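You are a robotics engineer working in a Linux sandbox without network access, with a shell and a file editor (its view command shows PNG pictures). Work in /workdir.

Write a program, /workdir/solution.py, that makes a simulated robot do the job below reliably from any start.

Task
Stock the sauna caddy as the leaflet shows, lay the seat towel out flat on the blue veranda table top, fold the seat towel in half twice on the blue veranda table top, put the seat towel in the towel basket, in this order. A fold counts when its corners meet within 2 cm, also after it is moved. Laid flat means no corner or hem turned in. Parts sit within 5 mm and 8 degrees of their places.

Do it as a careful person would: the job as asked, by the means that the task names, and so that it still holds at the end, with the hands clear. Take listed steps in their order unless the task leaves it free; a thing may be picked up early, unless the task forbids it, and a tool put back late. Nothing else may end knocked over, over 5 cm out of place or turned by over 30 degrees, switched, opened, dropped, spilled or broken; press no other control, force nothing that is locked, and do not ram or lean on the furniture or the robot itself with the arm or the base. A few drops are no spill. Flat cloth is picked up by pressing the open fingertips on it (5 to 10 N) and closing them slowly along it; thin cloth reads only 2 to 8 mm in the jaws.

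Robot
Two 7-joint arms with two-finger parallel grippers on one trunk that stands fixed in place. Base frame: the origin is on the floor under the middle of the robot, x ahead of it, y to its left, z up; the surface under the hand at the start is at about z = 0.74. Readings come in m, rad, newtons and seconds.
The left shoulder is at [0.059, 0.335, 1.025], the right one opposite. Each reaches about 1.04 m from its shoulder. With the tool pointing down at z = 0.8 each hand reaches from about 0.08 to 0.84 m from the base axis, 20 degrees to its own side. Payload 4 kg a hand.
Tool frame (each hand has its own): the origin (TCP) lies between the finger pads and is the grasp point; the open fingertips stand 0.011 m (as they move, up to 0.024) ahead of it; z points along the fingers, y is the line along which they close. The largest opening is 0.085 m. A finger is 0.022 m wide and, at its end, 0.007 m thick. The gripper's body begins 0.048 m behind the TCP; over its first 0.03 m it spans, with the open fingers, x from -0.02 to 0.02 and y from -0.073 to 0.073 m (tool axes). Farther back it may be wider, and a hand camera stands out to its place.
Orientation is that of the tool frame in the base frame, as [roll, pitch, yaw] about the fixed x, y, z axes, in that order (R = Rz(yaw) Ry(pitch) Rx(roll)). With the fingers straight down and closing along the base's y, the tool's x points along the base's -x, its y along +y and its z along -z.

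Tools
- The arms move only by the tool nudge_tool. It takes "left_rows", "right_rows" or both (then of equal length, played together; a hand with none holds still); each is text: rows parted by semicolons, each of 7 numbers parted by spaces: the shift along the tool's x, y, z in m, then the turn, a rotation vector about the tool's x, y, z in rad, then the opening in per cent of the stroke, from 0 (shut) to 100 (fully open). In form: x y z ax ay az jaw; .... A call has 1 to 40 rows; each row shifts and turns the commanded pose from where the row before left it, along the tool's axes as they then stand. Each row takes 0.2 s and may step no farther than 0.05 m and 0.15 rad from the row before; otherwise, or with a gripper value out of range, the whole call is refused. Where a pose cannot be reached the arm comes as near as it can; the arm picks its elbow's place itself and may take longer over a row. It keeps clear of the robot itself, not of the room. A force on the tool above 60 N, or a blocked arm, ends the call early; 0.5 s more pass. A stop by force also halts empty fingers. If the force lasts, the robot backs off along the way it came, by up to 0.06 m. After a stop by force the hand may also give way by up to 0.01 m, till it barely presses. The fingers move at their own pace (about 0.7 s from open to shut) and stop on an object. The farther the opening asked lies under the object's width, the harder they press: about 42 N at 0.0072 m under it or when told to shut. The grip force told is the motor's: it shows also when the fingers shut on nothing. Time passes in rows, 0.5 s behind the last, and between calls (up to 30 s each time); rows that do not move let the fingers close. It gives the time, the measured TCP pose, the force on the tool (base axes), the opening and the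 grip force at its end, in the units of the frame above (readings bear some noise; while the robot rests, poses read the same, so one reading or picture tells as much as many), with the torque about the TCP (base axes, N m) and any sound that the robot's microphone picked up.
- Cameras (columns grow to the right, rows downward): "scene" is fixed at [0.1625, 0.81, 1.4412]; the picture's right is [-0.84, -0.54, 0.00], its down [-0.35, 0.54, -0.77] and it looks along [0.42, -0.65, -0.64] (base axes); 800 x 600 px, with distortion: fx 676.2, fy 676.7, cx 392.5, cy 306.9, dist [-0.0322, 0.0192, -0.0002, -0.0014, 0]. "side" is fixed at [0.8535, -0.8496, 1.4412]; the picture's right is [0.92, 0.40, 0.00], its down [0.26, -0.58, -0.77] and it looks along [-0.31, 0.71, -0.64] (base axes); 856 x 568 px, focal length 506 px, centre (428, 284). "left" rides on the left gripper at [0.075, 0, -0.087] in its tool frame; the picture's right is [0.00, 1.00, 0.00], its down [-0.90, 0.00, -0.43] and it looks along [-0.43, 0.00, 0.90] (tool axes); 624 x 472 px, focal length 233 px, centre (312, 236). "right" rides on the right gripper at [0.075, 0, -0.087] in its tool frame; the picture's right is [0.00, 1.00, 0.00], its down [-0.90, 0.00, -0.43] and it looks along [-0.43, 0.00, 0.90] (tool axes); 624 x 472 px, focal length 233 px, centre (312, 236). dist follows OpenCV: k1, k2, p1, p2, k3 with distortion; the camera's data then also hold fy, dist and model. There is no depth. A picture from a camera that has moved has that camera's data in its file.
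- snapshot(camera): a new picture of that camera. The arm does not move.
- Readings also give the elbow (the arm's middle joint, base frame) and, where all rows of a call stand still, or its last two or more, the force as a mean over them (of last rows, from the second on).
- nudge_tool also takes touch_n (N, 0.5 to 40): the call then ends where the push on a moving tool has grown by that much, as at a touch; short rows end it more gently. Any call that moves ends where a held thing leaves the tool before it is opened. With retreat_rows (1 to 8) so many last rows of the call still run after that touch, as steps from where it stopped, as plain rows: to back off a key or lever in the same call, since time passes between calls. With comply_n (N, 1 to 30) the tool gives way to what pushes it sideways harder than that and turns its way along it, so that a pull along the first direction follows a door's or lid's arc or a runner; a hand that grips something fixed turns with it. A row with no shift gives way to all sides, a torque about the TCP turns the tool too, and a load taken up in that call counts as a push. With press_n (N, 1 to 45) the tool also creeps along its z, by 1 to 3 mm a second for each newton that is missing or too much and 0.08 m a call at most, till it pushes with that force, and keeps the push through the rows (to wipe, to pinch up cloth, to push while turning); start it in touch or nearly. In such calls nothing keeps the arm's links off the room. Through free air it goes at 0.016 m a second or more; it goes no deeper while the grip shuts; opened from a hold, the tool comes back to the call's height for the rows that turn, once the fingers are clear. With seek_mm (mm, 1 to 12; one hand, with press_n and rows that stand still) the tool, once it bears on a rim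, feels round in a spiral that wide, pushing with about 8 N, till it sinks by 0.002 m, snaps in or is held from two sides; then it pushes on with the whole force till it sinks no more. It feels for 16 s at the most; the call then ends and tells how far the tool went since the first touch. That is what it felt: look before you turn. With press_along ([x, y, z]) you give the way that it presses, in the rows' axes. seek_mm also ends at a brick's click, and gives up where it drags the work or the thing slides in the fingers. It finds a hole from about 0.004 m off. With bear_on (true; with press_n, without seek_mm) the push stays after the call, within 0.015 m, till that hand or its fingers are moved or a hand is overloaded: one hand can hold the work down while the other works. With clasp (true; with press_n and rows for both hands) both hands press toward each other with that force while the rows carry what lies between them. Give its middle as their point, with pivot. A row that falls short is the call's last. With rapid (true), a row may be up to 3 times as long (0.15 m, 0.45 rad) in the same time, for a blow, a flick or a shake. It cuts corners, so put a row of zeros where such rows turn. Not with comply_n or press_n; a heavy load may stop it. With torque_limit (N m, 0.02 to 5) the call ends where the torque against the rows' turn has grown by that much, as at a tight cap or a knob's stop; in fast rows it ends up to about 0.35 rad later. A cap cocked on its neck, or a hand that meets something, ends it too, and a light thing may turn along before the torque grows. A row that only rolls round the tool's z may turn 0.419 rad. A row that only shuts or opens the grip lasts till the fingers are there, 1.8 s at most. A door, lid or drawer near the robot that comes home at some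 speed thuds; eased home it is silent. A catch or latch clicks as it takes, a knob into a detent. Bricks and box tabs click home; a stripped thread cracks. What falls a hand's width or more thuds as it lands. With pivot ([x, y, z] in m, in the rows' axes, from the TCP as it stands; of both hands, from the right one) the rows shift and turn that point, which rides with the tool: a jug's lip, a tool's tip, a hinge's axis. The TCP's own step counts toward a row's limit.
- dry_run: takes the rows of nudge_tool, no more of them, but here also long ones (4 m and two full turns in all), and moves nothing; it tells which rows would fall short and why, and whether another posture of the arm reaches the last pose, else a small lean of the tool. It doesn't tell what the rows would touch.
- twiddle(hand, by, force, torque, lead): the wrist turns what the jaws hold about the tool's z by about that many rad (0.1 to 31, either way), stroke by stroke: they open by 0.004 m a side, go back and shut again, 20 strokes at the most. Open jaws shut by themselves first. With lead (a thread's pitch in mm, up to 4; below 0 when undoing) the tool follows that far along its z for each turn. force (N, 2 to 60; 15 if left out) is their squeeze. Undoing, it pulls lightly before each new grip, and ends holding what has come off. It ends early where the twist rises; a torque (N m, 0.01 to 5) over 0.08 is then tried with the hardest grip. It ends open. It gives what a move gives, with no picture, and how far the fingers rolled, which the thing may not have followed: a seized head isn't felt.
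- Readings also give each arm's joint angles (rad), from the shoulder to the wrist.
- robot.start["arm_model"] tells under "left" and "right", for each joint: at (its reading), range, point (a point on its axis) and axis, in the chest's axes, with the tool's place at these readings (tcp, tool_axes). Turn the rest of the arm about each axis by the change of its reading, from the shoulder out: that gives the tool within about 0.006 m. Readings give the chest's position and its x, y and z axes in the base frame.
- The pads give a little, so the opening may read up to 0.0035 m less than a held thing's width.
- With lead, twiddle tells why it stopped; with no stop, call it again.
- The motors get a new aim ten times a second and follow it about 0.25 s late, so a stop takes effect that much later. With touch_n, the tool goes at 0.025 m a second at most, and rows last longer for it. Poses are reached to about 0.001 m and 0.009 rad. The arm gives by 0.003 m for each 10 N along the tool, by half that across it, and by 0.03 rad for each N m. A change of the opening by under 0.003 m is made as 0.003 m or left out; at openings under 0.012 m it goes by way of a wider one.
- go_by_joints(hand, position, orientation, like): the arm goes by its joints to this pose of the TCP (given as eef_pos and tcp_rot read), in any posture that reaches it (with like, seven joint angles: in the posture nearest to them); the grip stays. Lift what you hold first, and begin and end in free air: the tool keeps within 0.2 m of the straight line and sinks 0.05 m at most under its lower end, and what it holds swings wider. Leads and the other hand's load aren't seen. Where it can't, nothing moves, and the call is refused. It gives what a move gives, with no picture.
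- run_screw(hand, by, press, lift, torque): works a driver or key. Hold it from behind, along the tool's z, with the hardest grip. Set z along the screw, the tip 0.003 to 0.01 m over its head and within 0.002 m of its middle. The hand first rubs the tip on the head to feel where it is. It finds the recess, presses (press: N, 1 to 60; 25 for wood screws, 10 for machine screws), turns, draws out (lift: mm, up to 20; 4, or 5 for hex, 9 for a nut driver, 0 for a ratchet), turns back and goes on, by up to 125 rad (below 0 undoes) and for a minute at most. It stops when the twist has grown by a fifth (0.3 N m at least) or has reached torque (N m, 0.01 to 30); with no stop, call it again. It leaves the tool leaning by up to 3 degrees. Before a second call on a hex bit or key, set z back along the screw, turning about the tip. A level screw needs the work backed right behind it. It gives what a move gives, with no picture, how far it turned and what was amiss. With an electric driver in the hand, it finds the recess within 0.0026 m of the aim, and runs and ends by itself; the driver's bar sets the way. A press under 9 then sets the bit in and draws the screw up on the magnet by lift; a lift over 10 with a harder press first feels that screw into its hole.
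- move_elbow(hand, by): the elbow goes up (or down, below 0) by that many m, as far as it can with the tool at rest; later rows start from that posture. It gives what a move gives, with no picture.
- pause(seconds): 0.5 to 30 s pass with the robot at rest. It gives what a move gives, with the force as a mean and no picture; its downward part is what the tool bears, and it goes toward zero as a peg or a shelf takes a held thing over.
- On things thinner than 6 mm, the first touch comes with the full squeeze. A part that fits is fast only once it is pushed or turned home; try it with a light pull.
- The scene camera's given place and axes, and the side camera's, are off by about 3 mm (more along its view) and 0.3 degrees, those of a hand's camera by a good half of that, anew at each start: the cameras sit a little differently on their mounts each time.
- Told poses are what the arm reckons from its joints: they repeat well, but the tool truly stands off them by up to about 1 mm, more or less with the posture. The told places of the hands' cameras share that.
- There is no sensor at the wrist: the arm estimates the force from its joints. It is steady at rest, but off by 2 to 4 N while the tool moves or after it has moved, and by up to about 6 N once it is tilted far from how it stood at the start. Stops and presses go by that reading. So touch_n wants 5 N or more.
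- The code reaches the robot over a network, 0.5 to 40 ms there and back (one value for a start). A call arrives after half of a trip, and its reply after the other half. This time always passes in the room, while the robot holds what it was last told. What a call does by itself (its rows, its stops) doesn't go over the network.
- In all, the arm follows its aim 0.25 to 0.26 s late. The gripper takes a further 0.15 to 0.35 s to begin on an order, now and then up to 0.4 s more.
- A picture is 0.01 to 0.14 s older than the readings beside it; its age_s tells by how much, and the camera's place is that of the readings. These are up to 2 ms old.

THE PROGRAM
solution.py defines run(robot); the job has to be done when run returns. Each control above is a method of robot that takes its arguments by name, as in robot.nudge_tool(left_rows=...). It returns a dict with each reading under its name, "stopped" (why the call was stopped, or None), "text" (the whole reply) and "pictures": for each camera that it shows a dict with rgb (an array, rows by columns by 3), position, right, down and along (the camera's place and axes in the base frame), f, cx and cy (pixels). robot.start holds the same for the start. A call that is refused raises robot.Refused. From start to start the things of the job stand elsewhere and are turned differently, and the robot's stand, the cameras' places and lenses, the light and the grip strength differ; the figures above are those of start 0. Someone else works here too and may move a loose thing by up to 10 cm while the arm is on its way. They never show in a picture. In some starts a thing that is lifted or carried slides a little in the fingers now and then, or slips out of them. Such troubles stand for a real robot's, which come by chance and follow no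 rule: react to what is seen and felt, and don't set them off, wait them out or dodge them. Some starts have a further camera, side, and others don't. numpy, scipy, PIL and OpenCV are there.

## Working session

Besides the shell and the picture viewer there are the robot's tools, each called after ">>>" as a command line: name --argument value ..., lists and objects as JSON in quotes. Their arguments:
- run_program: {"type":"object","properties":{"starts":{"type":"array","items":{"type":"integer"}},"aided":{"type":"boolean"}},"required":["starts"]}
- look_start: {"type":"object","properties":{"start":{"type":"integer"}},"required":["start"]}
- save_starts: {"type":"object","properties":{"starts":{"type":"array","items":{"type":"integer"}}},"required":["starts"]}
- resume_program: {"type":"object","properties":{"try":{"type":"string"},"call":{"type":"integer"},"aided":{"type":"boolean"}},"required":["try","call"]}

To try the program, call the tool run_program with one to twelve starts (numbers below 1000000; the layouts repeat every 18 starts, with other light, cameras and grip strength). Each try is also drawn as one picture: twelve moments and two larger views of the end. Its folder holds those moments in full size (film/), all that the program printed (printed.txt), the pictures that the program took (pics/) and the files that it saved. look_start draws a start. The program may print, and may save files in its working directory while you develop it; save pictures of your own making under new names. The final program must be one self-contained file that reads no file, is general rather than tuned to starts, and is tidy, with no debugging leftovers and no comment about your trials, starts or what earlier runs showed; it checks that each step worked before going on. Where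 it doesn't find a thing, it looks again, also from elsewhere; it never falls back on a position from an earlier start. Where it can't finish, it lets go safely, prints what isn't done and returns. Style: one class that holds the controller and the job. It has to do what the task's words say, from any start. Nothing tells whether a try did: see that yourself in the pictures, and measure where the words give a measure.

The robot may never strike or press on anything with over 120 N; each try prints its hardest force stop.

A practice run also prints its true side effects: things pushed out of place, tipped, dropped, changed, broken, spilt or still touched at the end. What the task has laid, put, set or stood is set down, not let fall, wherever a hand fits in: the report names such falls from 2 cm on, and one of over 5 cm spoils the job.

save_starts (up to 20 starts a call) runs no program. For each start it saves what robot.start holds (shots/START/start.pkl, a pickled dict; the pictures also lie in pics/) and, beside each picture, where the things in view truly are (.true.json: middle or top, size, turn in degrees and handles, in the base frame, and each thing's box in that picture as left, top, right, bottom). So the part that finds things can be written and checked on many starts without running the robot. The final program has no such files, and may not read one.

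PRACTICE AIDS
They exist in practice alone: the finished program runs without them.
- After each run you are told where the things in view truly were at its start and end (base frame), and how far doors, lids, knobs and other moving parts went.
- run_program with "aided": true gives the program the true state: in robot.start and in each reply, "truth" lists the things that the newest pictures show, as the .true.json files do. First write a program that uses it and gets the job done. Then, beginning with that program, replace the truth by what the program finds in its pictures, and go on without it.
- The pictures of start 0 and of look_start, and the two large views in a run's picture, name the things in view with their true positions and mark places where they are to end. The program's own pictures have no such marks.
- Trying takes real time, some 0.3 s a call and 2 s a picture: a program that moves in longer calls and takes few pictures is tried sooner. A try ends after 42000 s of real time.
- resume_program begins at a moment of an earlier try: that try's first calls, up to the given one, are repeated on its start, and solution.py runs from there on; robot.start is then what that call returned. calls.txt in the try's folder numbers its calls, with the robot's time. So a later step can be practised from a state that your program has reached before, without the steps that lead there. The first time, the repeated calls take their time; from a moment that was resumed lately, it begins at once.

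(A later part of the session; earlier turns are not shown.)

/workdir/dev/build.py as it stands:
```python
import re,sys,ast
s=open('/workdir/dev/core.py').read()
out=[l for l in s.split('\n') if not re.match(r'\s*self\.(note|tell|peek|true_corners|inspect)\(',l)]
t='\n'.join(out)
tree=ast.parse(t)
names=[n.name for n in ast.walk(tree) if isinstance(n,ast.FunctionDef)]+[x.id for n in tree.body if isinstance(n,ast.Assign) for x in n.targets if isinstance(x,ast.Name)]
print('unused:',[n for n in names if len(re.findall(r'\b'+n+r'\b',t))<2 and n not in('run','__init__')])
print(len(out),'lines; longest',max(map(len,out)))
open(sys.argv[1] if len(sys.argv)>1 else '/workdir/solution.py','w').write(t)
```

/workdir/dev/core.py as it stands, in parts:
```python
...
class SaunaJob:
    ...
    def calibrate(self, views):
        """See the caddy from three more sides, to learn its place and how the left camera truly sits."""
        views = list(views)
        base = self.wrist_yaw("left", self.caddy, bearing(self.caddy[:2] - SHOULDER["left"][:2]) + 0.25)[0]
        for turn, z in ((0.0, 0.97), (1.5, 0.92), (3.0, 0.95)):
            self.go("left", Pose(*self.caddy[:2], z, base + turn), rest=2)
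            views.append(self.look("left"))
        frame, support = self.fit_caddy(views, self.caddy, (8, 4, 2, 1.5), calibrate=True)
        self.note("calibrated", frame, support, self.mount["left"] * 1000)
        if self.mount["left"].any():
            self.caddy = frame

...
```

```bash
cd /workdir; sed -i 's/frame, support = self.fit_caddy(views, self.caddy, (8, 4, 2, 1.5), calibrate=True)/frame = self.fit_caddy(views, self.caddy, (8, 4, 2, 1.5), calibrate=True)[0]/; s/self.note("calibrated", frame, support, /self.note("calibrated", frame, 1, /' dev/core.py && python3 dev/build.py && cp dev/core.py dev/core_162.py && cp solution.py dev/solution_162.py && python3 -c "import solution" && grep -n "calibrate=True" solution.py
```

```text
unused: []
1814 lines; longest 150
892:        frame = self.fit_caddy(views, self.caddy, (8, 4, 2, 1.5), calibrate=True)[0]
```

>>> run_program --starts '[144,145,146,147,148,149,150,151,152,153,154,155]'

```text
start 144: the program ran to its end; ended at 797 s after 362 calls; force stops 0; side effects: none; picture: runs/162_start144/film.png
truly, at the start (base frame, m): sauna caddy middle [0.624, 0.397, 0.751], turned -97.0 degrees; brown scent bottle middle [0.557, 0.236, 0.785], turned -179.0 degrees; green scent bottle middle [0.739, 0.134, 0.785], turned -42.0 degrees; grey scent bottle middle [0.589, 0.069, 0.785], turned 160.0 degrees; foot balm pot middle [0.453, 0.125, 0.766], turned 87.0 degrees; round yellow soap middle [0.47, -0.024, 0.758], turned 64.0 degrees; round bath brush middle [0.493, 0.202, 0.773], turned 22.0 degrees; berry cordial can middle [0.609, 0.159, 0.786], turned -103.0 degrees; berry cordial can middle [0.716, 0.054, 0.786], turned 119.0 degrees; seat towel middle [0.546, -0.115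, 0.759], its own corners [[0.556, -0.01, 0.741], [0.611, -0.158, 0.741], [0.492, -0.231, 0.742], [0.447, -0.064, 0.756]], 27% lying open; blue veranda table top top [0.72, -0.05, 0.74], turned -90.0 degrees; towel basket top [0.595, -0.42, 0.745], turned -90.0 degrees; towel basket middle [0.595, -0.42, 0.76], turned -90.0 degrees; sauna caddy leaflet middle [0.911, 0.313, 0.873], turned -91.0 degrees
truly, at the end (base frame, m): sauna caddy middle [0.624, 0.397, 0.751], turned -97.0 degrees; brown scent bottle middle [0.67, 0.426, 0.793], turned -142.0 degrees; green scent bottle middle [0.662, 0.358, 0.793], turned -12.0 degrees; grey scent bottle middle [0.595, 0.437, 0.793], turned 160.0 degrees; foot balm pot middle [0.586, 0.367, 0.774], turned 86.0 degrees; round yellow soap middle [0.517, 0.444, 0.766], turned 64.0 degrees; round bath brush middle [0.509, 0.375, 0.781], turned 22.0 degrees; berry cordial can middle [0.74, 0.348, 0.794], turned -126.0 degrees; berry cordial can middle [0.747, 0.417, 0.794], turned 119.0 degrees; seat towel middle [0.602, -0.421, 0.749], its own corners [[0.516, -0.506, 0.757], [0.499, -0.502, 0.746], [0.498, -0.5, 0.747], [0.507, -0.494, 0.749]], 26% lying open; blue veranda table top top [0.72, -0.05, 0.74], turned -90.0 degrees; towel basket top [0.595, -0.42, 0.745], turned -90.0 degrees; towel basket middle [0.595, -0.42, 0.76], turned -90.0 degrees

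start 145: the program ran to its end; ended at 710 s after 333 calls; force stops 0; side effects: none; picture: runs/162_start145/film.png
truly, at the start (base frame, m): sauna caddy middle [0.561, 0.389, 0.751], turned -28.0 degrees; brown scent bottle middle [0.429, -0.008, 0.785], turned 22.0 degrees; green scent bottle middle [0.731, 0.097, 0.785], turned 148.0 degrees; grey scent bottle middle [0.512, 0.038, 0.785], turned -38.0 degrees; foot balm pot middle [0.36, 0.183, 0.766], turned 151.0 degrees; round yellow soap middle [0.371, 0.062, 0.758], turned -112.0 degrees; round bath brush middle [0.584, 0.117, 0.773], turned 130.0 degrees; berry cordial can middle [0.466, 0.115, 0.786], turned -96.0 degrees; berry cordial can middle [0.605, 0.026, 0.786], turned -14.0 degrees; seat towel middle [0.497, -0.165, 0.759], its own corners [[0.506, -0.06, 0.741], [0.561, -0.208, 0.741], [0.442, -0.28, 0.742], [0.397, -0.113, 0.756]], 27% lying open; blue veranda table top top [0.67, -0.1, 0.74], turned -90.0 degrees; towel basket top [0.617, -0.441, 0.745], turned -89.0 degrees; towel basket middle [0.617, -0.441, 0.76], turned -89.0 degrees
truly, at the end (base frame, m): sauna caddy middle [0.561, 0.389, 0.751], turned -28.0 degrees; brown scent bottle middle [0.55, 0.444, 0.793], turned -83.0 degrees; green scent bottle middle [0.614, 0.411, 0.793], turned -175.0 degrees; grey scent bottle middle [0.514, 0.377, 0.793], turned -38.0 degrees; foot balm pot middle [0.577, 0.343, 0.774], turned 150.0 degrees; round yellow soap middle [0.477, 0.308, 0.766], turned -112.0 degrees; round bath brush middle [0.54, 0.275, 0.781], turned 130.0 degrees; berry cordial can middle [0.587, 0.511, 0.794], turned -97.0 degrees; berry cordial can middle [0.65, 0.479, 0.794], turned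 -15.0 degrees; seat towel middle [0.617, -0.439, 0.75], its own corners [[0.514, -0.526, 0.749], [0.52, -0.518, 0.747], [0.521, -0.522, 0.746], [0.525, -0.53, 0.75]], 26% lying open; blue veranda table top top [0.67, -0.1, 0.74], turned -90.0 degrees; towel basket top [0.617, -0.441, 0.745], turned -89.0 degrees

start 146: the program ran to its end; ended at 650 s after 313 calls; force stops 0; side effects: none; picture: runs/162_start146/film.png
truly, at the start (base frame, m): sauna caddy middle [0.458, 0.451, 0.751], turned -72.0 degrees; brown scent bottle middle [0.56, 0.113, 0.785], turned 12.0 degrees; green scent bottle middle [0.623, 0.137, 0.785], turned -70.0 degrees; grey scent bottle middle [0.398, 0.045, 0.785], turned -65.0 degrees; foot balm pot middle [0.278, 0.171, 0.766], turned 80.0 degrees; round yellow soap middle [0.312, 0.008, 0.758], turned 90.0 degrees; round bath brush middle [0.351, 0.142, 0.773], turned 159.0 degrees; berry cordial can middle [0.452, 0.179, 0.786], turned 37.0 degrees; berry cordial can middle [0.546, 0.035, 0.786], turned 141.0 degrees; seat towel middle [0.396, -0.115, 0.759], its own corners [[0.406, -0.01, 0.741], [0.461, -0.158, 0.741], [0.342, -0.23, 0.742], [0.297, -0.063, 0.756]], 27% lying open; blue veranda table top top [0.57, -0.05, 0.74], turned -90.0 degrees; towel basket top [0.52, -0.409, 0.745], turned -95.0 degrees; sauna caddy leaflet middle [0.767, 0.287, 0.873], turned -89.0 degrees; towel basket middle [0.52, -0.409, 0.76], turned -95.0 degrees
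truly, at the end (base frame, m): sauna caddy middle [0.458, 0.451, 0.751], turned -72.0 degrees; brown scent bottle middle [0.489, 0.497, 0.793], turned 27.0 degrees; green scent bottle middle [0.509, 0.43, 0.793], turned -78.0 degrees; grey scent bottle middle [0.415, 0.474, 0.793], turned -28.0 degrees; foot balm pot middle [0.435, 0.407, 0.774], turned 88.0 degrees; round yellow soap middle [0.343, 0.451, 0.766], turned 90.0 degrees; round bath brush middle [0.364, 0.383, 0.781], turned 159.0 degrees; berry cordial can middle [0.562, 0.522, 0.794], turned 36.0 degrees; berry cordial can middle [0.584, 0.456, 0.794], turned 51.0 degrees; seat towel middle [0.524, -0.413, 0.748], its own corners [[0.41, -0.479, 0.752], [0.413, -0.485, 0.749], [0.413, -0.483, 0.747], [0.415, -0.481, 0.752]], 26% lying open; blue veranda table top top [0.57, -0.05, 0.74], turned -90.0 degrees; towel basket top [0.52, -0.409, 0.745], turned -95.0 degrees; towel basket middle [0.52, -0.409, 0.76], turned -95.0 degrees

start 147: the program ran to its end; ended at 678 s after 334 calls; force stops 0; side effects: none; picture: runs/162_start147/film.png
truly, at the start (base frame, m): sauna caddy middle [0.473, 0.561, 0.751], turned 115.0 degrees; brown scent bottle middle [0.479, 0.303, 0.785], turned 155.0 degrees; green scent bottle middle [0.588, 0.142, 0.785], turned 103.0 degrees; grey scent bottle middle [0.608, 0.213, 0.785], turned -35.0 degrees; foot balm pot middle [0.351, 0.342, 0.766], turned 102.0 degrees; round yellow soap middle [0.411, 0.201, 0.758], turned -47.0 degrees; round bath brush middle [0.508, 0.208, 0.773], turned 154.0 degrees; berry cordial can middle [0.285, 0.178, 0.786], turned 116.0 degrees; berry cordial can middle [0.569, 0.308, 0.786], turned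 21.0 degrees; seat towel middle [0.446, 0.035, 0.759], its own corners [[0.456, 0.14, 0.741], [0.511, -0.008, 0.741], [0.392, -0.081, 0.742], [0.347, 0.086, 0.756]], 27% lying open; blue veranda table top top [0.62, 0.1, 0.74], turned -90.0 degrees; towel basket top [0.465, -0.278, 0.745], turned -90.0 degrees; towel basket middle [0.465, -0.278, 0.76], turned -90.0 degrees
truly, at the end (base frame, m): sauna caddy middle [0.473, 0.561, 0.751], turned 115.0 degrees; brown scent bottle middle [0.449, 0.512, 0.793], turned 170.0 degrees; green scent bottle middle [0.418, 0.573, 0.793], turned 43.0 degrees; grey scent bottle middle [0.518, 0.543, 0.793], turned -27.0 degrees; foot balm pot middle [0.489, 0.606, 0.774], turned 103.0 degrees; round yellow soap middle [0.589, 0.575, 0.766], turned -28.0 degrees; round bath brush middle [0.558, 0.64, 0.781], turned 177.0 degrees; berry cordial can middle [0.349, 0.542, 0.794], turned 74.0 degrees; berry cordial can middle [0.379, 0.479, 0.794], turned 21.0 degrees; seat towel middle [0.473, -0.282, 0.749], its own corners [[0.366, -0.358, 0.749], [0.365, -0.359, 0.748], [0.363, -0.357, 0.747], [0.371, -0.356, 0.758]], 26% lying open; blue veranda table top top [0.62, 0.1, 0.74], turned -90.0 degrees; towel basket top [0.465, -0.278, 0.745], turned -90.0 degrees; towel basket middle [0.465, -0.278, 0.76], turned -90.0 degrees

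start 148: the program ran to its end; ended at 732 s after 346 calls; force stops 0; side effects: none; picture: runs/162_start148/film.png
truly, at the start (base frame, m): sauna caddy middle [0.493, 0.472, 0.751], turned 64.0 degrees; brown scent bottle middle [0.674, 0.212, 0.785], turned 88.0 degrees; green scent bottle middle [0.622, 0.14, 0.785], turned -108.0 degrees; grey scent bottle middle [0.534, 0.159, 0.785], turned 113.0 degrees; foot balm pot middle [0.396, 0.123, 0.766], turned 169.0 degrees; round yellow soap middle [0.348, 0.047, 0.758], turned -174.0 degrees; round bath brush middle [0.362, 0.207, 0.773], turned -112.0 degrees; berry cordial can middle [0.523, 0.257, 0.786], turned -95.0 degrees; berry cordial can middle [0.642, 0.049, 0.786], turned -125.0 degrees; seat towel middle [0.446, -0.065, 0.759], its own corners [[0.456, 0.04, 0.741], [0.511, -0.108, 0.741], [0.392, -0.181, 0.742], [0.347, -0.014, 0.756]], 27% lying open; blue veranda table top top [0.62, 0.0, 0.74], turned -90.0 degrees; towel basket top [0.488, -0.379, 0.745], turned -107.0 degrees; towel basket middle [0.488, -0.379, 0.76], turned -107.0 degrees; sauna caddy leaflet middle [0.845, 0.383, 0.873], turned -89.0 degrees
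truly, at the end (base frame, m): sauna caddy middle [0.493, 0.472, 0.751], turned 64.0 degrees; brown scent bottle middle [0.438, 0.461, 0.793], turned 58.0 degrees; green scent bottle middle [0.469, 0.523, 0.793], turned -3.0 degrees; grey scent bottle middle [0.507, 0.424, 0.793], turned 113.0 degrees; foot balm pot middle [0.539, 0.489, 0.774], turned 168.0 degrees; round yellow soap middle [0.577, 0.391, 0.766], turned -174.0 degrees; round bath brush middle [0.608, 0.455, 0.781], turned -112.0 degrees; berry cordial can middle [0.37, 0.493, 0.794], turned -95.0 degrees; berry cordial can middle [0.4, 0.556, 0.794], turned -88.0 degrees; seat towel middle [0.492, -0.383, 0.749], its own corners [[0.369, -0.42, 0.757], [0.375, -0.43, 0.766], [0.372, -0.423, 0.763], [0.37, -0.424, 0.758]], 26% lying open; blue veranda table top top [0.62, 0.0, 0.74], turned -90.0 degrees; towel basket top [0.488, -0.379, 0.745], turned -107.0 degrees; towel basket middle [0.488, -0.379, 0.76], turned -107.0 degrees

start 149: the program ran to its end; ended at 1751 s after 770 calls; force stops 0; side effects: none; picture: runs/162_start149/film.png
truly, at the start (base frame, m): sauna caddy middle [0.569, 0.392, 0.751], turned -88.0 degrees; brown scent bottle middle [0.616, 0.081, 0.785], turned 59.0 degrees; green scent bottle middle [0.62, 0.273, 0.785], turned -117.0 degrees; grey scent bottle middle [0.61, 0.181, 0.785], turned 14.0 degrees; foot balm pot middle [0.376, 0.206, 0.766], turned -93.0 degrees; round yellow soap middle [0.472, 0.158, 0.758], turned 172.0 degrees; round bath brush middle [0.534, 0.227, 0.773], turned -5.0 degrees; berry cordial can middle [0.726, 0.202, 0.786], turned -2.0 degrees; berry cordial can middle [0.712, 0.085, 0.786], turned -1.0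 degrees; seat towel middle [0.496, -0.065, 0.759], its own corners [[0.506, 0.04, 0.741], [0.561, -0.108, 0.741], [0.442, -0.18, 0.742], [0.397, -0.013, 0.756]], 27% lying open; blue veranda table top top [0.67, 0.0, 0.74], turned -90.0 degrees; towel basket top [0.483, -0.354, 0.745], turned -86.0 degrees; towel basket middle [0.483, -0.354, 0.76], turned -86.0 degrees; sauna caddy leaflet middle [0.878, 0.237, 0.873], turned -89.0 degrees
truly, at the end (base frame, m): sauna caddy middle [0.569, 0.392, 0.751], turned -88.0 degrees; brown scent bottle middle [0.61, 0.43, 0.793], turned 66.0 degrees; green scent bottle middle [0.613, 0.36, 0.793], turned -169.0 degrees; grey scent bottle middle [0.532, 0.426, 0.793], turned -46.0 degrees; foot balm pot middle [0.536, 0.356, 0.774], turned -92.0 degrees; round yellow soap middle [0.457, 0.423, 0.766], turned 170.0 degrees; round bath brush middle [0.457, 0.352, 0.781], turned 3.0 degrees; berry cordial can middle [0.687, 0.432, 0.794], turned -2.0 degrees; berry cordial can middle [0.689, 0.362, 0.794], turned -83.0 degrees; seat towel middle [0.488, -0.356, 0.749], its own corners [[0.389, -0.441, 0.746], [0.401, -0.437, 0.758], [0.39, -0.441, 0.761], [0.397, -0.426, 0.747]], 26% lying open; blue veranda table top top [0.67, 0.0, 0.74], turned -90.0 degrees; towel basket top [0.483, -0.354, 0.745], turned -86.0 degrees; towel basket middle [0.483, -0.354, 0.76], turned -86.0 degrees

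start 150: the program ran to its end; ended at 634 s after 308 calls; force stops 0; side effects: none; picture: runs/162_start150/film.png
truly, at the start (base frame, m): sauna caddy middle [0.452, 0.451, 0.751], turned -91.0 degrees; brown scent bottle middle [0.365, 0.175, 0.785], turned -151.0 degrees; green scent bottle middle [0.666, 0.126, 0.785], turned 7.0 degrees; grey scent bottle middle [0.395, 0.267, 0.785], turned -158.0 degrees; foot balm pot middle [0.291, 0.272, 0.766], turned -63.0 degrees; round yellow soap middle [0.266, 0.156, 0.758], turned 153.0 degrees; round bath brush middle [0.615, 0.046, 0.773], turned -133.0 degrees; berry cordial can middle [0.445, 0.151, 0.786], turned 104.0 degrees; berry cordial can middle [0.474, 0.237, 0.786], turned 122.0 degrees; seat towel middle [0.396, -0.065, 0.759], its own corners [[0.406, 0.04, 0.741], [0.461, -0.108, 0.741], [0.342, -0.181, 0.742], [0.297, -0.014, 0.756]], 27% lying open; blue veranda table top top [0.57, 0.0, 0.74], turned -90.0 degrees; towel basket top [0.546, -0.383, 0.745], turned -81.0 degrees; towel basket middle [0.546, -0.383, 0.76], turned -81.0 degrees; sauna caddy leaflet middle [0.769, 0.408, 0.873], turned -90.0 degrees
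truly, at the end (base frame, m): sauna caddy middle [0.452, 0.451, 0.751], turned -91.0 degrees; brown scent bottle middle [0.495, 0.485, 0.793], turned -45.0 degrees; green scent bottle middle [0.493, 0.415, 0.793], turned -31.0 degrees; grey scent bottle middle [0.419, 0.485, 0.793], turned -161.0 degrees; foot balm pot middle [0.416, 0.415, 0.774], turned -60.0 degrees; round yellow soap middle [0.342, 0.487, 0.766], turned 152.0 degrees; round bath brush middle [0.34, 0.417, 0.781], turned -133.0 degrees; berry cordial can middle [0.573, 0.482, 0.794], turned 104.0 degrees; berry cordial can middle [0.571, 0.414, 0.794], turned 164.0 degrees; seat towel middle [0.553, -0.382, 0.749], its own corners [[0.462, -0.477, 0.748], [0.459, -0.473, 0.748], [0.459, -0.471, 0.746], [0.466, -0.478, 0.75]], 26% lying open; blue veranda table top top [0.57, 0.0, 0.74], turned -90.0 degrees; towel basket top [0.546, -0.383, 0.745], turned -81.0 degrees; towel basket middle [0.546, -0.383, 0.76], turned -81.0 degrees

start 151: the program ran to its end; ended at 562 s after 278 calls; force stops 0; side effects: none; picture: runs/162_start151/film.png
truly, at the start (base frame, m): sauna caddy middle [0.444, 0.397, 0.751], turned -91.0 degrees; brown scent bottle middle [0.439, 0.126, 0.785], turned -110.0 degrees; green scent bottle middle [0.537, 0.157, 0.785], turned -17.0 degrees; grey scent bottle middle [0.611, 0.188, 0.785], turned 34.0 degrees; foot balm pot middle [0.304, 0.22, 0.766], turned -143.0 degrees; round yellow soap middle [0.296, 0.132, 0.758], turned 31.0 degrees; round bath brush middle [0.51, 0.256, 0.773], turned 49.0 degrees; berry cordial can middle [0.314, 0.038, 0.786], turned -147.0 degrees; berry cordial can middle [0.544, 0.035, 0.786], turned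 49.0 degrees; seat towel middle [0.396, -0.065, 0.759], its own corners [[0.406, 0.04, 0.741], [0.461, -0.108, 0.741], [0.342, -0.181, 0.742], [0.297, -0.014, 0.756]], 27% lying open; blue veranda table top top [0.57, 0.0, 0.74], turned -90.0 degrees; towel basket top [0.509, -0.388, 0.745], turned -87.0 degrees; sauna caddy leaflet middle [0.78, 0.308, 0.873], turned -85.0 degrees; towel basket middle [0.509, -0.388, 0.76], turned -87.0 degrees
truly, at the end (base frame, m): sauna caddy middle [0.444, 0.397, 0.751], turned -91.0 degrees; brown scent bottle middle [0.486, 0.433, 0.793], turned -2.0 degrees; green scent bottle middle [0.485, 0.361, 0.793], turned -55.0 degrees; grey scent bottle middle [0.408, 0.432, 0.793], turned 35.0 degrees; foot balm pot middle [0.409, 0.362, 0.774], turned -144.0 degrees; round yellow soap middle [0.332, 0.435, 0.766], turned 32.0 degrees; round bath brush middle [0.331, 0.363, 0.781], turned 52.0 degrees; berry cordial can middle [0.565, 0.43, 0.794], turned -141.0 degrees; berry cordial can middle [0.564, 0.359, 0.794], turned -33.0 degrees; seat towel middle [0.515, -0.385, 0.748], its own corners [[0.431, -0.48, 0.75], [0.416, -0.472, 0.747], [0.417, -0.471, 0.748], [0.43, -0.48, 0.748]], 27% lying open; blue veranda table top top [0.57, 0.0, 0.74], turned -90.0 degrees; towel basket top [0.509, -0.388, 0.745], turned -87.0 degrees; towel basket middle [0.509, -0.388, 0.76], turned -87.0 degrees

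start 152: the program ran to its end; ended at 726 s after 339 calls; force stops 0; side effects: none; picture: runs/162_start152/film.png
truly, at the start (base frame, m): sauna caddy middle [0.51, 0.428, 0.751], turned -89.0 degrees; brown scent bottle middle [0.55, 0.133, 0.785], turned -89.0 degrees; green scent bottle middle [0.524, 0.232, 0.785], turned 77.0 degrees; grey scent bottle middle [0.606, 0.053, 0.785], turned 131.0 degrees; foot balm pot middle [0.403, 0.138, 0.766], turned 31.0 degrees; round yellow soap middle [0.324, 0.039, 0.758], turned 140.0 degrees; round bath brush middle [0.484, 0.14, 0.773], turned 18.0 degrees; berry cordial can middle [0.535, 0.057, 0.786], turned 96.0 degrees; berry cordial can middle [0.433, 0.047, 0.786], turned -158.0 degrees; seat towel middle [0.446, -0.115, 0.759], its own corners [[0.456, -0.01, 0.741], [0.511, -0.158, 0.741], [0.392, -0.231, 0.742], [0.347, -0.064, 0.756]], 27% lying open; blue veranda table top top [0.62, -0.05, 0.74], turned -90.0 degrees; towel basket top [0.468, -0.426, 0.745], turned -107.0 degrees; towel basket middle [0.468, -0.426, 0.76], turned -107.0 degrees; sauna caddy leaflet middle [0.812, 0.274, 0.873], turned -98.0 degrees
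truly, at the end (base frame, m): sauna caddy middle [0.51, 0.428, 0.751], turned -89.0 degrees; brown scent bottle middle [0.553, 0.464, 0.793], turned -44.0 degrees; green scent bottle middle [0.554, 0.393, 0.793], turned 40.0 degrees; grey scent bottle middle [0.475, 0.464, 0.793], turned 139.0 degrees; foot balm pot middle [0.477, 0.392, 0.774], turned 31.0 degrees; round yellow soap middle [0.399, 0.461, 0.766], turned 140.0 degrees; round bath brush middle [0.4, 0.39, 0.781], turned 18.0 degrees; berry cordial can middle [0.63, 0.394, 0.794], turned 127.0 degrees; berry cordial can middle [0.629, 0.465, 0.794], turned -158.0 degrees; seat towel middle [0.475, -0.426, 0.75], its own corners [[0.357, -0.465, 0.755], [0.349, -0.456, 0.751], [0.346, -0.473, 0.747], [0.353, -0.46, 0.752]], 26% lying open; blue veranda table top top [0.62, -0.05, 0.74], turned -90.0 degrees; towel basket top [0.468, -0.426, 0.745], turned -107.0 degrees; towel basket middle [0.468, -0.426, 0.76], turned -107.0 degrees

start 153: the program ran to its end; ended at 1271 s after 541 calls; force stops 0; side effects: none; picture: runs/162_start153/film.png
truly, at the start (base frame, m): sauna caddy middle [0.526, 0.373, 0.751], turned -91.0 degrees; brown scent bottle middle [0.524, 0.252, 0.785], turned -102.0 degrees; green scent bottle middle [0.686, 0.256, 0.785], turned -153.0 degrees; grey scent bottle middle [0.479, 0.152, 0.785], turned 40.0 degrees; foot balm pot middle [0.612, 0.245, 0.766], turned 69.0 degrees; round yellow soap middle [0.387, 0.031, 0.758], turned -149.0 degrees; round bath brush middle [0.582, 0.158, 0.773], turned 125.0 degrees; berry cordial can middle [0.648, -0.005, 0.786], turned 55.0 degrees; berry cordial can middle [0.666, 0.103, 0.786], turned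 -114.0 degrees; seat towel middle [0.496, -0.065, 0.759], its own corners [[0.506, 0.04, 0.741], [0.561, -0.108, 0.741], [0.442, -0.18, 0.742], [0.397, -0.013, 0.756]], 27% lying open; blue veranda table top top [0.67, 0.0, 0.74], turned -90.0 degrees; towel basket top [0.51, -0.346, 0.745], turned -94.0 degrees; towel basket middle [0.51, -0.346, 0.76], turned -94.0 degrees; sauna caddy leaflet middle [0.895, 0.328, 0.873], turned -89.0 degrees
truly, at the end (base frame, m): sauna caddy middle [0.526, 0.373, 0.751], turned -91.0 degrees; brown scent bottle middle [0.57, 0.408, 0.793], turned -79.0 degrees; green scent bottle middle [0.569, 0.337, 0.793], turned -116.0 degrees; grey scent bottle middle [0.493, 0.409, 0.793], turned 40.0 degrees; foot balm pot middle [0.492, 0.339, 0.774], turned 90.0 degrees; round yellow soap middle [0.416, 0.411, 0.766], turned -149.0 degrees; round bath brush middle [0.415, 0.339, 0.781], turned 125.0 degrees; berry cordial can middle [0.647, 0.336, 0.794], turned -35.0 degrees; berry cordial can middle [0.646, 0.406, 0.794], turned -113.0 degrees; seat towel middle [0.507, -0.345, 0.751], its own corners [[0.415, -0.412, 0.746], [0.416, -0.426, 0.76], [0.407, -0.416, 0.746], [0.412, -0.413, 0.748]], 25% lying open; blue veranda table top top [0.67, 0.0, 0.74], turned -90.0 degrees; towel basket top [0.51, -0.346, 0.745], turned -94.0 degrees; towel basket middle [0.51, -0.346, 0.76], turned -94.0 degrees

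start 154: the program ran to its end; ended at 761 s after 359 calls; force stops 0; side effects: none; picture: runs/162_start154/film.png
truly, at the start (base frame, m): sauna caddy middle [0.498, 0.561, 0.751], turned -101.0 degrees; brown scent bottle middle [0.639, 0.393, 0.785], turned -139.0 degrees; green scent bottle middle [0.591, 0.295, 0.785], turned -108.0 degrees; grey scent bottle middle [0.402, 0.164, 0.785], turned -139.0 degrees; foot balm pot middle [0.525, 0.304, 0.766], turned 79.0 degrees; round yellow soap middle [0.324, 0.155, 0.758], turned 179.0 degrees; round bath brush middle [0.399, 0.316, 0.773], turned -123.0 degrees; berry cordial can middle [0.546, 0.378, 0.786], turned -71.0 degrees; berry cordial can middle [0.608, 0.161, 0.786], turned -18.0 degrees; seat towel middle [0.465, 0.053, 0.761], its own corners [[0.469, 0.169, 0.741], [0.53, 0.02, 0.741], [0.432, -0.065, 0.741], [0.41, 0.116, 0.743]], 24% lying open; blue veranda table top top [0.62, 0.1, 0.74], turned -90.0 degrees; towel basket top [0.557, -0.292, 0.745], turned -90.0 degrees; towel basket middle [0.557, -0.292, 0.76], turned -90.0 degrees; sauna caddy leaflet middle [0.821, 0.381, 0.873], turned -93.0 degrees
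truly, at the end (base frame, m): sauna caddy middle [0.498, 0.561, 0.751], turned -101.0 degrees; brown scent bottle middle [0.547, 0.586, 0.793], turned -124.0 degrees; green scent bottle middle [0.534, 0.517, 0.793], turned -122.0 degrees; grey scent bottle middle [0.473, 0.602, 0.793], turned -139.0 degrees; foot balm pot middle [0.458, 0.533, 0.774], turned 78.0 degrees; round yellow soap middle [0.396, 0.617, 0.766], turned 180.0 degrees; round bath brush middle [0.383, 0.548, 0.781], turned -105.0 degrees; berry cordial can middle [0.61, 0.502, 0.794], turned -71.0 degrees; berry cordial can middle [0.624, 0.571, 0.794], turned -17.0 degrees; seat towel middle [0.563, -0.293, 0.748], its own corners [[0.465, -0.373, 0.762], [0.456, -0.374, 0.746], [0.458, -0.374, 0.752], [0.48, -0.359, 0.75]], 26% lying open; blue veranda table top top [0.62, 0.1, 0.74], turned -90.0 degrees; towel basket top [0.557, -0.292, 0.745], turned -90.0 degrees; towel basket middle [0.557, -0.292, 0.76], turned -90.0 degrees

start 155: the program ran to its end; ended at 1528 s after 669 calls; force stops 0; side effects: none; picture: runs/162_start155/film.png
truly, at the start (base frame, m): sauna caddy middle [0.518, 0.431, 0.751], turned -89.0 degrees; brown scent bottle middle [0.473, 0.252, 0.785], turned -10.0 degrees; green scent bottle middle [0.456, 0.054, 0.785], turned 76.0 degrees; grey scent bottle middle [0.583, 0.138, 0.785], turned 20.0 degrees; foot balm pot middle [0.299, 0.191, 0.766], turned 135.0 degrees; round yellow soap middle [0.364, 0.019, 0.758], turned -65.0 degrees; round bath brush middle [0.482, 0.181, 0.773], turned -59.0 degrees; berry cordial can middle [0.591, 0.212, 0.786], turned 46.0 degrees; berry cordial can middle [0.641, -0.006, 0.786],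 turned 26.0 degrees; seat towel middle [0.446, -0.115, 0.759], its own corners [[0.456, -0.01, 0.741], [0.511, -0.158, 0.741], [0.392, -0.23, 0.742], [0.347, -0.063, 0.756]], 27% lying open; blue veranda table top top [0.62, -0.05, 0.74], turned -90.0 degrees; towel basket top [0.538, -0.43, 0.745], turned -114.0 degrees; towel basket middle [0.538, -0.43, 0.76], turned -114.0 degrees
truly, at the end (base frame, m): sauna caddy middle [0.518, 0.434, 0.751], turned -88.0 degrees; brown scent bottle middle [0.56, 0.471, 0.793], turned -35.0 degrees; green scent bottle middle [0.562, 0.4, 0.793], turned 31.0 degrees; grey scent bottle middle [0.482, 0.467, 0.793], turned 20.0 degrees; foot balm pot middle [0.486, 0.398, 0.774], turned 135.0 degrees; round yellow soap middle [0.405, 0.464, 0.766], turned -65.0 degrees; round bath brush middle [0.408, 0.394, 0.781], turned -59.0 degrees; berry cordial can middle [0.636, 0.474, 0.794], turned 46.0 degrees; berry cordial can middle [0.639, 0.404, 0.794], turned -172.0 degrees; seat towel middle [0.541, -0.435, 0.748], its own corners [[0.415, -0.465, 0.747], [0.417, -0.468, 0.748], [0.417, -0.468, 0.756], [0.415, -0.468, 0.746]], 26% lying open; blue veranda table top top [0.62, -0.05, 0.74], turned -90.0 degrees; towel basket top [0.538, -0.43, 0.745], turned -114.0 degrees; towel basket middle [0.538, -0.43, 0.76], turned -114.0 degrees
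```

```bash
cd /workdir; ls; ls -dt */ | head; wc solution.py dev/core.py; cmp solution.py dev/solution_162.py; ls -d */162* 2>/dev/null
```

```text
dev
lg.sh
pics
runs
shots
solution.py
start0
v
runs/
dev/
v/
shots/
pics/
start0/
  1813  12602 101148 solution.py
  1884  12922 105478 dev/core.py
  3697  25524 206626 total
runs/162_start144
runs/162_start145
runs/162_start146
runs/162_start147
runs/162_start148
runs/162_start149
runs/162_start150
runs/162_start151
runs/162_start152
runs/162_start153
runs/162_start154
runs/162_start155
```

```bash
cd /workdir; for s in 144 145 146 147 148 149 150 151 152 153 154 155; do echo "== $s: $(wc -l < runs/162_start$s/calls.txt) calls, $(ls runs/162_start$s/pics | grep -c png) pics"; cat runs/162_start$s/printed.txt; done; ls runs/162_start154
```

```text
== 144: 362 calls, 67 pics
== 145: 333 calls, 64 pics
== 146: 312 calls, 62 pics
== 147: 334 calls, 72 pics
== 148: 346 calls, 69 pics
== 149: 770 calls, 102 pics
== 150: 308 calls, 67 pics
== 151: 278 calls, 63 pics
== 152: 339 calls, 66 pics
== 153: 541 calls, 82 pics
== 154: 359 calls, 70 pics
== 155: 669 calls, 92 pics
calls.txt
film
film.png
pics
printed.txt
solution.py
```

```bash
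cd /workdir; grep -n "^def \|^class \|    def " dev/core.py
```

```text
116:def spin(angle):
122:def heading(angle):
126:def bearing(vector):
130:def wrap(angle):
134:def unit(vectors):
138:def raised(points, z):
144:def tool_axes(pose):
148:def row_text(start, poses):
157:def tip_reach(gap):
162:def hand_boxes(gap):
174:def box_points(boxes, spacing):
183:def radius(part):
187:def height(part):
191:def project(view, points):
197:def sample(image, pixels):
206:def plane_grid(low, high, cell):
211:def remounted(view, mount):
218:def image_normals(view, points, tangents):
225:def caddy_edges():
240:def placed(frame, points):
245:def within(frame, points):
250:def part_contour(part, foot, axis, eye):
280:def likeness(view, colour):
282:    def density(name):
291:def part_skin(part):
302:def colour_match(views, part, feet, axis=UP):
319:def bareness(views, points):
326:def ring_match(views, part, grid, cell):
344:def peaks(image, count, spacing):
351:def edge_support(view, points, tangents, shifts):
363:def locate_part(views, part, foot, span, axis=UP):
374:def locate_lying(views, part, middle, angle, span):
384:def find_lying(views, part, middles):
397:def astride(part, place, level, yaw, pitch, roll=0.0):
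403:def rim(corners, count):
413:def fit_outline(views, shade, corners, low, high):
435:def find_leaflet(views):
441:def find_basket(views, low=(0.3, -0.65, -0.8), high=(0.8, -0.1, 0.8)):
446:def warmth(view, grid, z=TABLE + 0.003):
453:def table_front(view):
463:def sight_edge(view, end, outward, along, z):
472:def sight_corner(view, corner, aside, z):
480:def map_cloth(view, grid, clear):
501:def spaced(outline, step):
509:def vertices(outline, play):
514:def leftward(vector):
518:def red_along(cloth, line, depths):
525:def leg(cloth, point, reach):
531:def bluntness(cloth, point, reaches):
537:def find_hems(cloth):
559:def find_corners(cloth):
571:def find_tip(cloth, direction):
578:def fit_sheet(cloth):
597:def mismatch(cloth):
611:def edges(corners, way):
617:def inset(edge, distance):
622:def squared(corners, side, size):
628:def scoop_way(layers, extra):
637:def hold_between(left, right):
642:def forward(hold):
646:def wrist(pose):
650:def forearm(hand, pose):
659:def shifted(hold, step, rise=0.0):
663:class SaunaJob:
666:    def __init__(self, robot):
690:    def tool(self, hand):
695:    def width(self, hand):
698:    def resync(self, hand):
705:    def move(self, paths, pace=0.045, rest=0, stroking=False, **options):
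737:    def go(self, hand, *poses, **options):
740:    def rise(self, hand, z):
744:    def set_gap(self, hand, gap, rest=1):
750:    def wrist_yaw(self, hand, place, yaw):
756:    def spare_reach(self, hand, pose):
763:    def park_pose(self, hand):
766:    def untwist(self, hand, pose):
778:    def home(self, hand):
791:    def look(self, hand):
796:    def make_view(self, hand, picture, tool, gap):
814:    def spot_caddy(self, view):
840:    def caddy_hits(self, view, frame, reach):
855:    def fit_caddy(self, views, frame, reaches=(5, 2.5, 1.5), calibrate=False):
863:        def misses(trial, hits, softness):
879:    def find_caddy(self, view):
886:    def calibrate(self, views):
900:    def obstacles(self, spared):
913:    def clearance(self, pose, cloud, posts):
919:    def roomiest(self, part, poses):
934:    def plan_grip(self, part, foot, pitches, play):
940:    def survey(self, turn):
951:    def occupied(self, points):
959:    def find_parts(self, views):
979:    def sits(self, part, views):
985:    def take_stock(self, turn):
1006:    def holds(self, part):
1009:    def hover(self, grip):
1013:    def take(self, part, grip):
1025:    def set_down(self, part, pose):
1035:    def stand_up(self, part, views):
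1071:    def pick(self, part):
1082:    def check_caddy(self):
1090:    def seat(self, part, pose):
1103:    def let_go(self, part):
1107:    def stock(self, part):
1127:    def stock_caddy(self):
1143:    def room(self, points):
1145:        def from_box(frame, size):
1152:    def look_down(self, hand, place, z):
1163:    def find_site(self):
1181:    def map_towel(self, view):
1188:    def see_towel(self, place, z=1.13, hand="left"):
1202:    def follow_basket(self):
1211:    def leaning(self, hand, place, lift, yaw, gap, tilt=(0.0, 0.0), other=None):
1231:    def nearest_yaw(self, hand, place, way):
1236:    def fits(self, hand, pose):
1242:    def apart(self, *poses):
1247:    def park(self, *hands):
1260:    def hands_at(self, hold, gap):
1272:    def carry(self, *holds, gap=0.0, pace=0.04, **options):
1285:    def fingertips(self, hand):
1290:    def measure_hold(self):
1294:    def grips(self, *hands):
1297:    def pinch(self, poses, drift=(0.0, 0.0), most=STROKE):
1322:    def drop(self, *hands):
1327:    def pinch_tip(self, hand, tip, inward):
1340:    def choose_twist(self, holds, gap):
1357:    def plan_lay(self, grip, gap, end, way, length, sweep):
1376:    def approach(self, hold, gap):
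1385:    def pinch_pair(self, hold, gap, most=0.009):
1394:    def lay(self, plan, gap):
1408:    def release(self, hold, *sweep):
1416:    def abandon(self):
1433:    def draw_out(self, hand):
1453:    def stretch(self):
1467:    def open_heap(self, cloth, turn):
1494:    def lay_by_hem(self, cloth, hem, kind):
1519:    def stroke(self, hand, tip, way, floor):
1525:            def pose(gap, lift, rise):
1533:    def iron(self, tips, floor=0.0):
1559:    def smooth(self, cloth, corners, least):
1570:    def lies_as(self, cloth, size, stray, misfit):
1581:    def choose_lay(self, cloth, corners):
1595:    def spread(self, cloth, turn, wish):
1611:    def lay_flat(self):
1636:    def slide(self, steps):
1651:    def uncrumple(self, layers):
1660:    def scoop(self, corners, layers):
1670:        def hands(edge, inside, lift, gap, tilt):
1702:    def let_down(self, way, *hands):
1715:    def swung(self, flap, past, high):
1721:    def swing_over(self, flap):
1749:    def fold(self, corners, layers, size):
1776:    def fold_once(self, corners):
1779:    def fold_again(self, corners):
1798:    def spin_to(self, start, end, turn):
1807:    def stow(self, corners):
1843:    def tend_towel(self):
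1857:    def leave(self):
1866:    def work(self):
1883:def run(robot):
```

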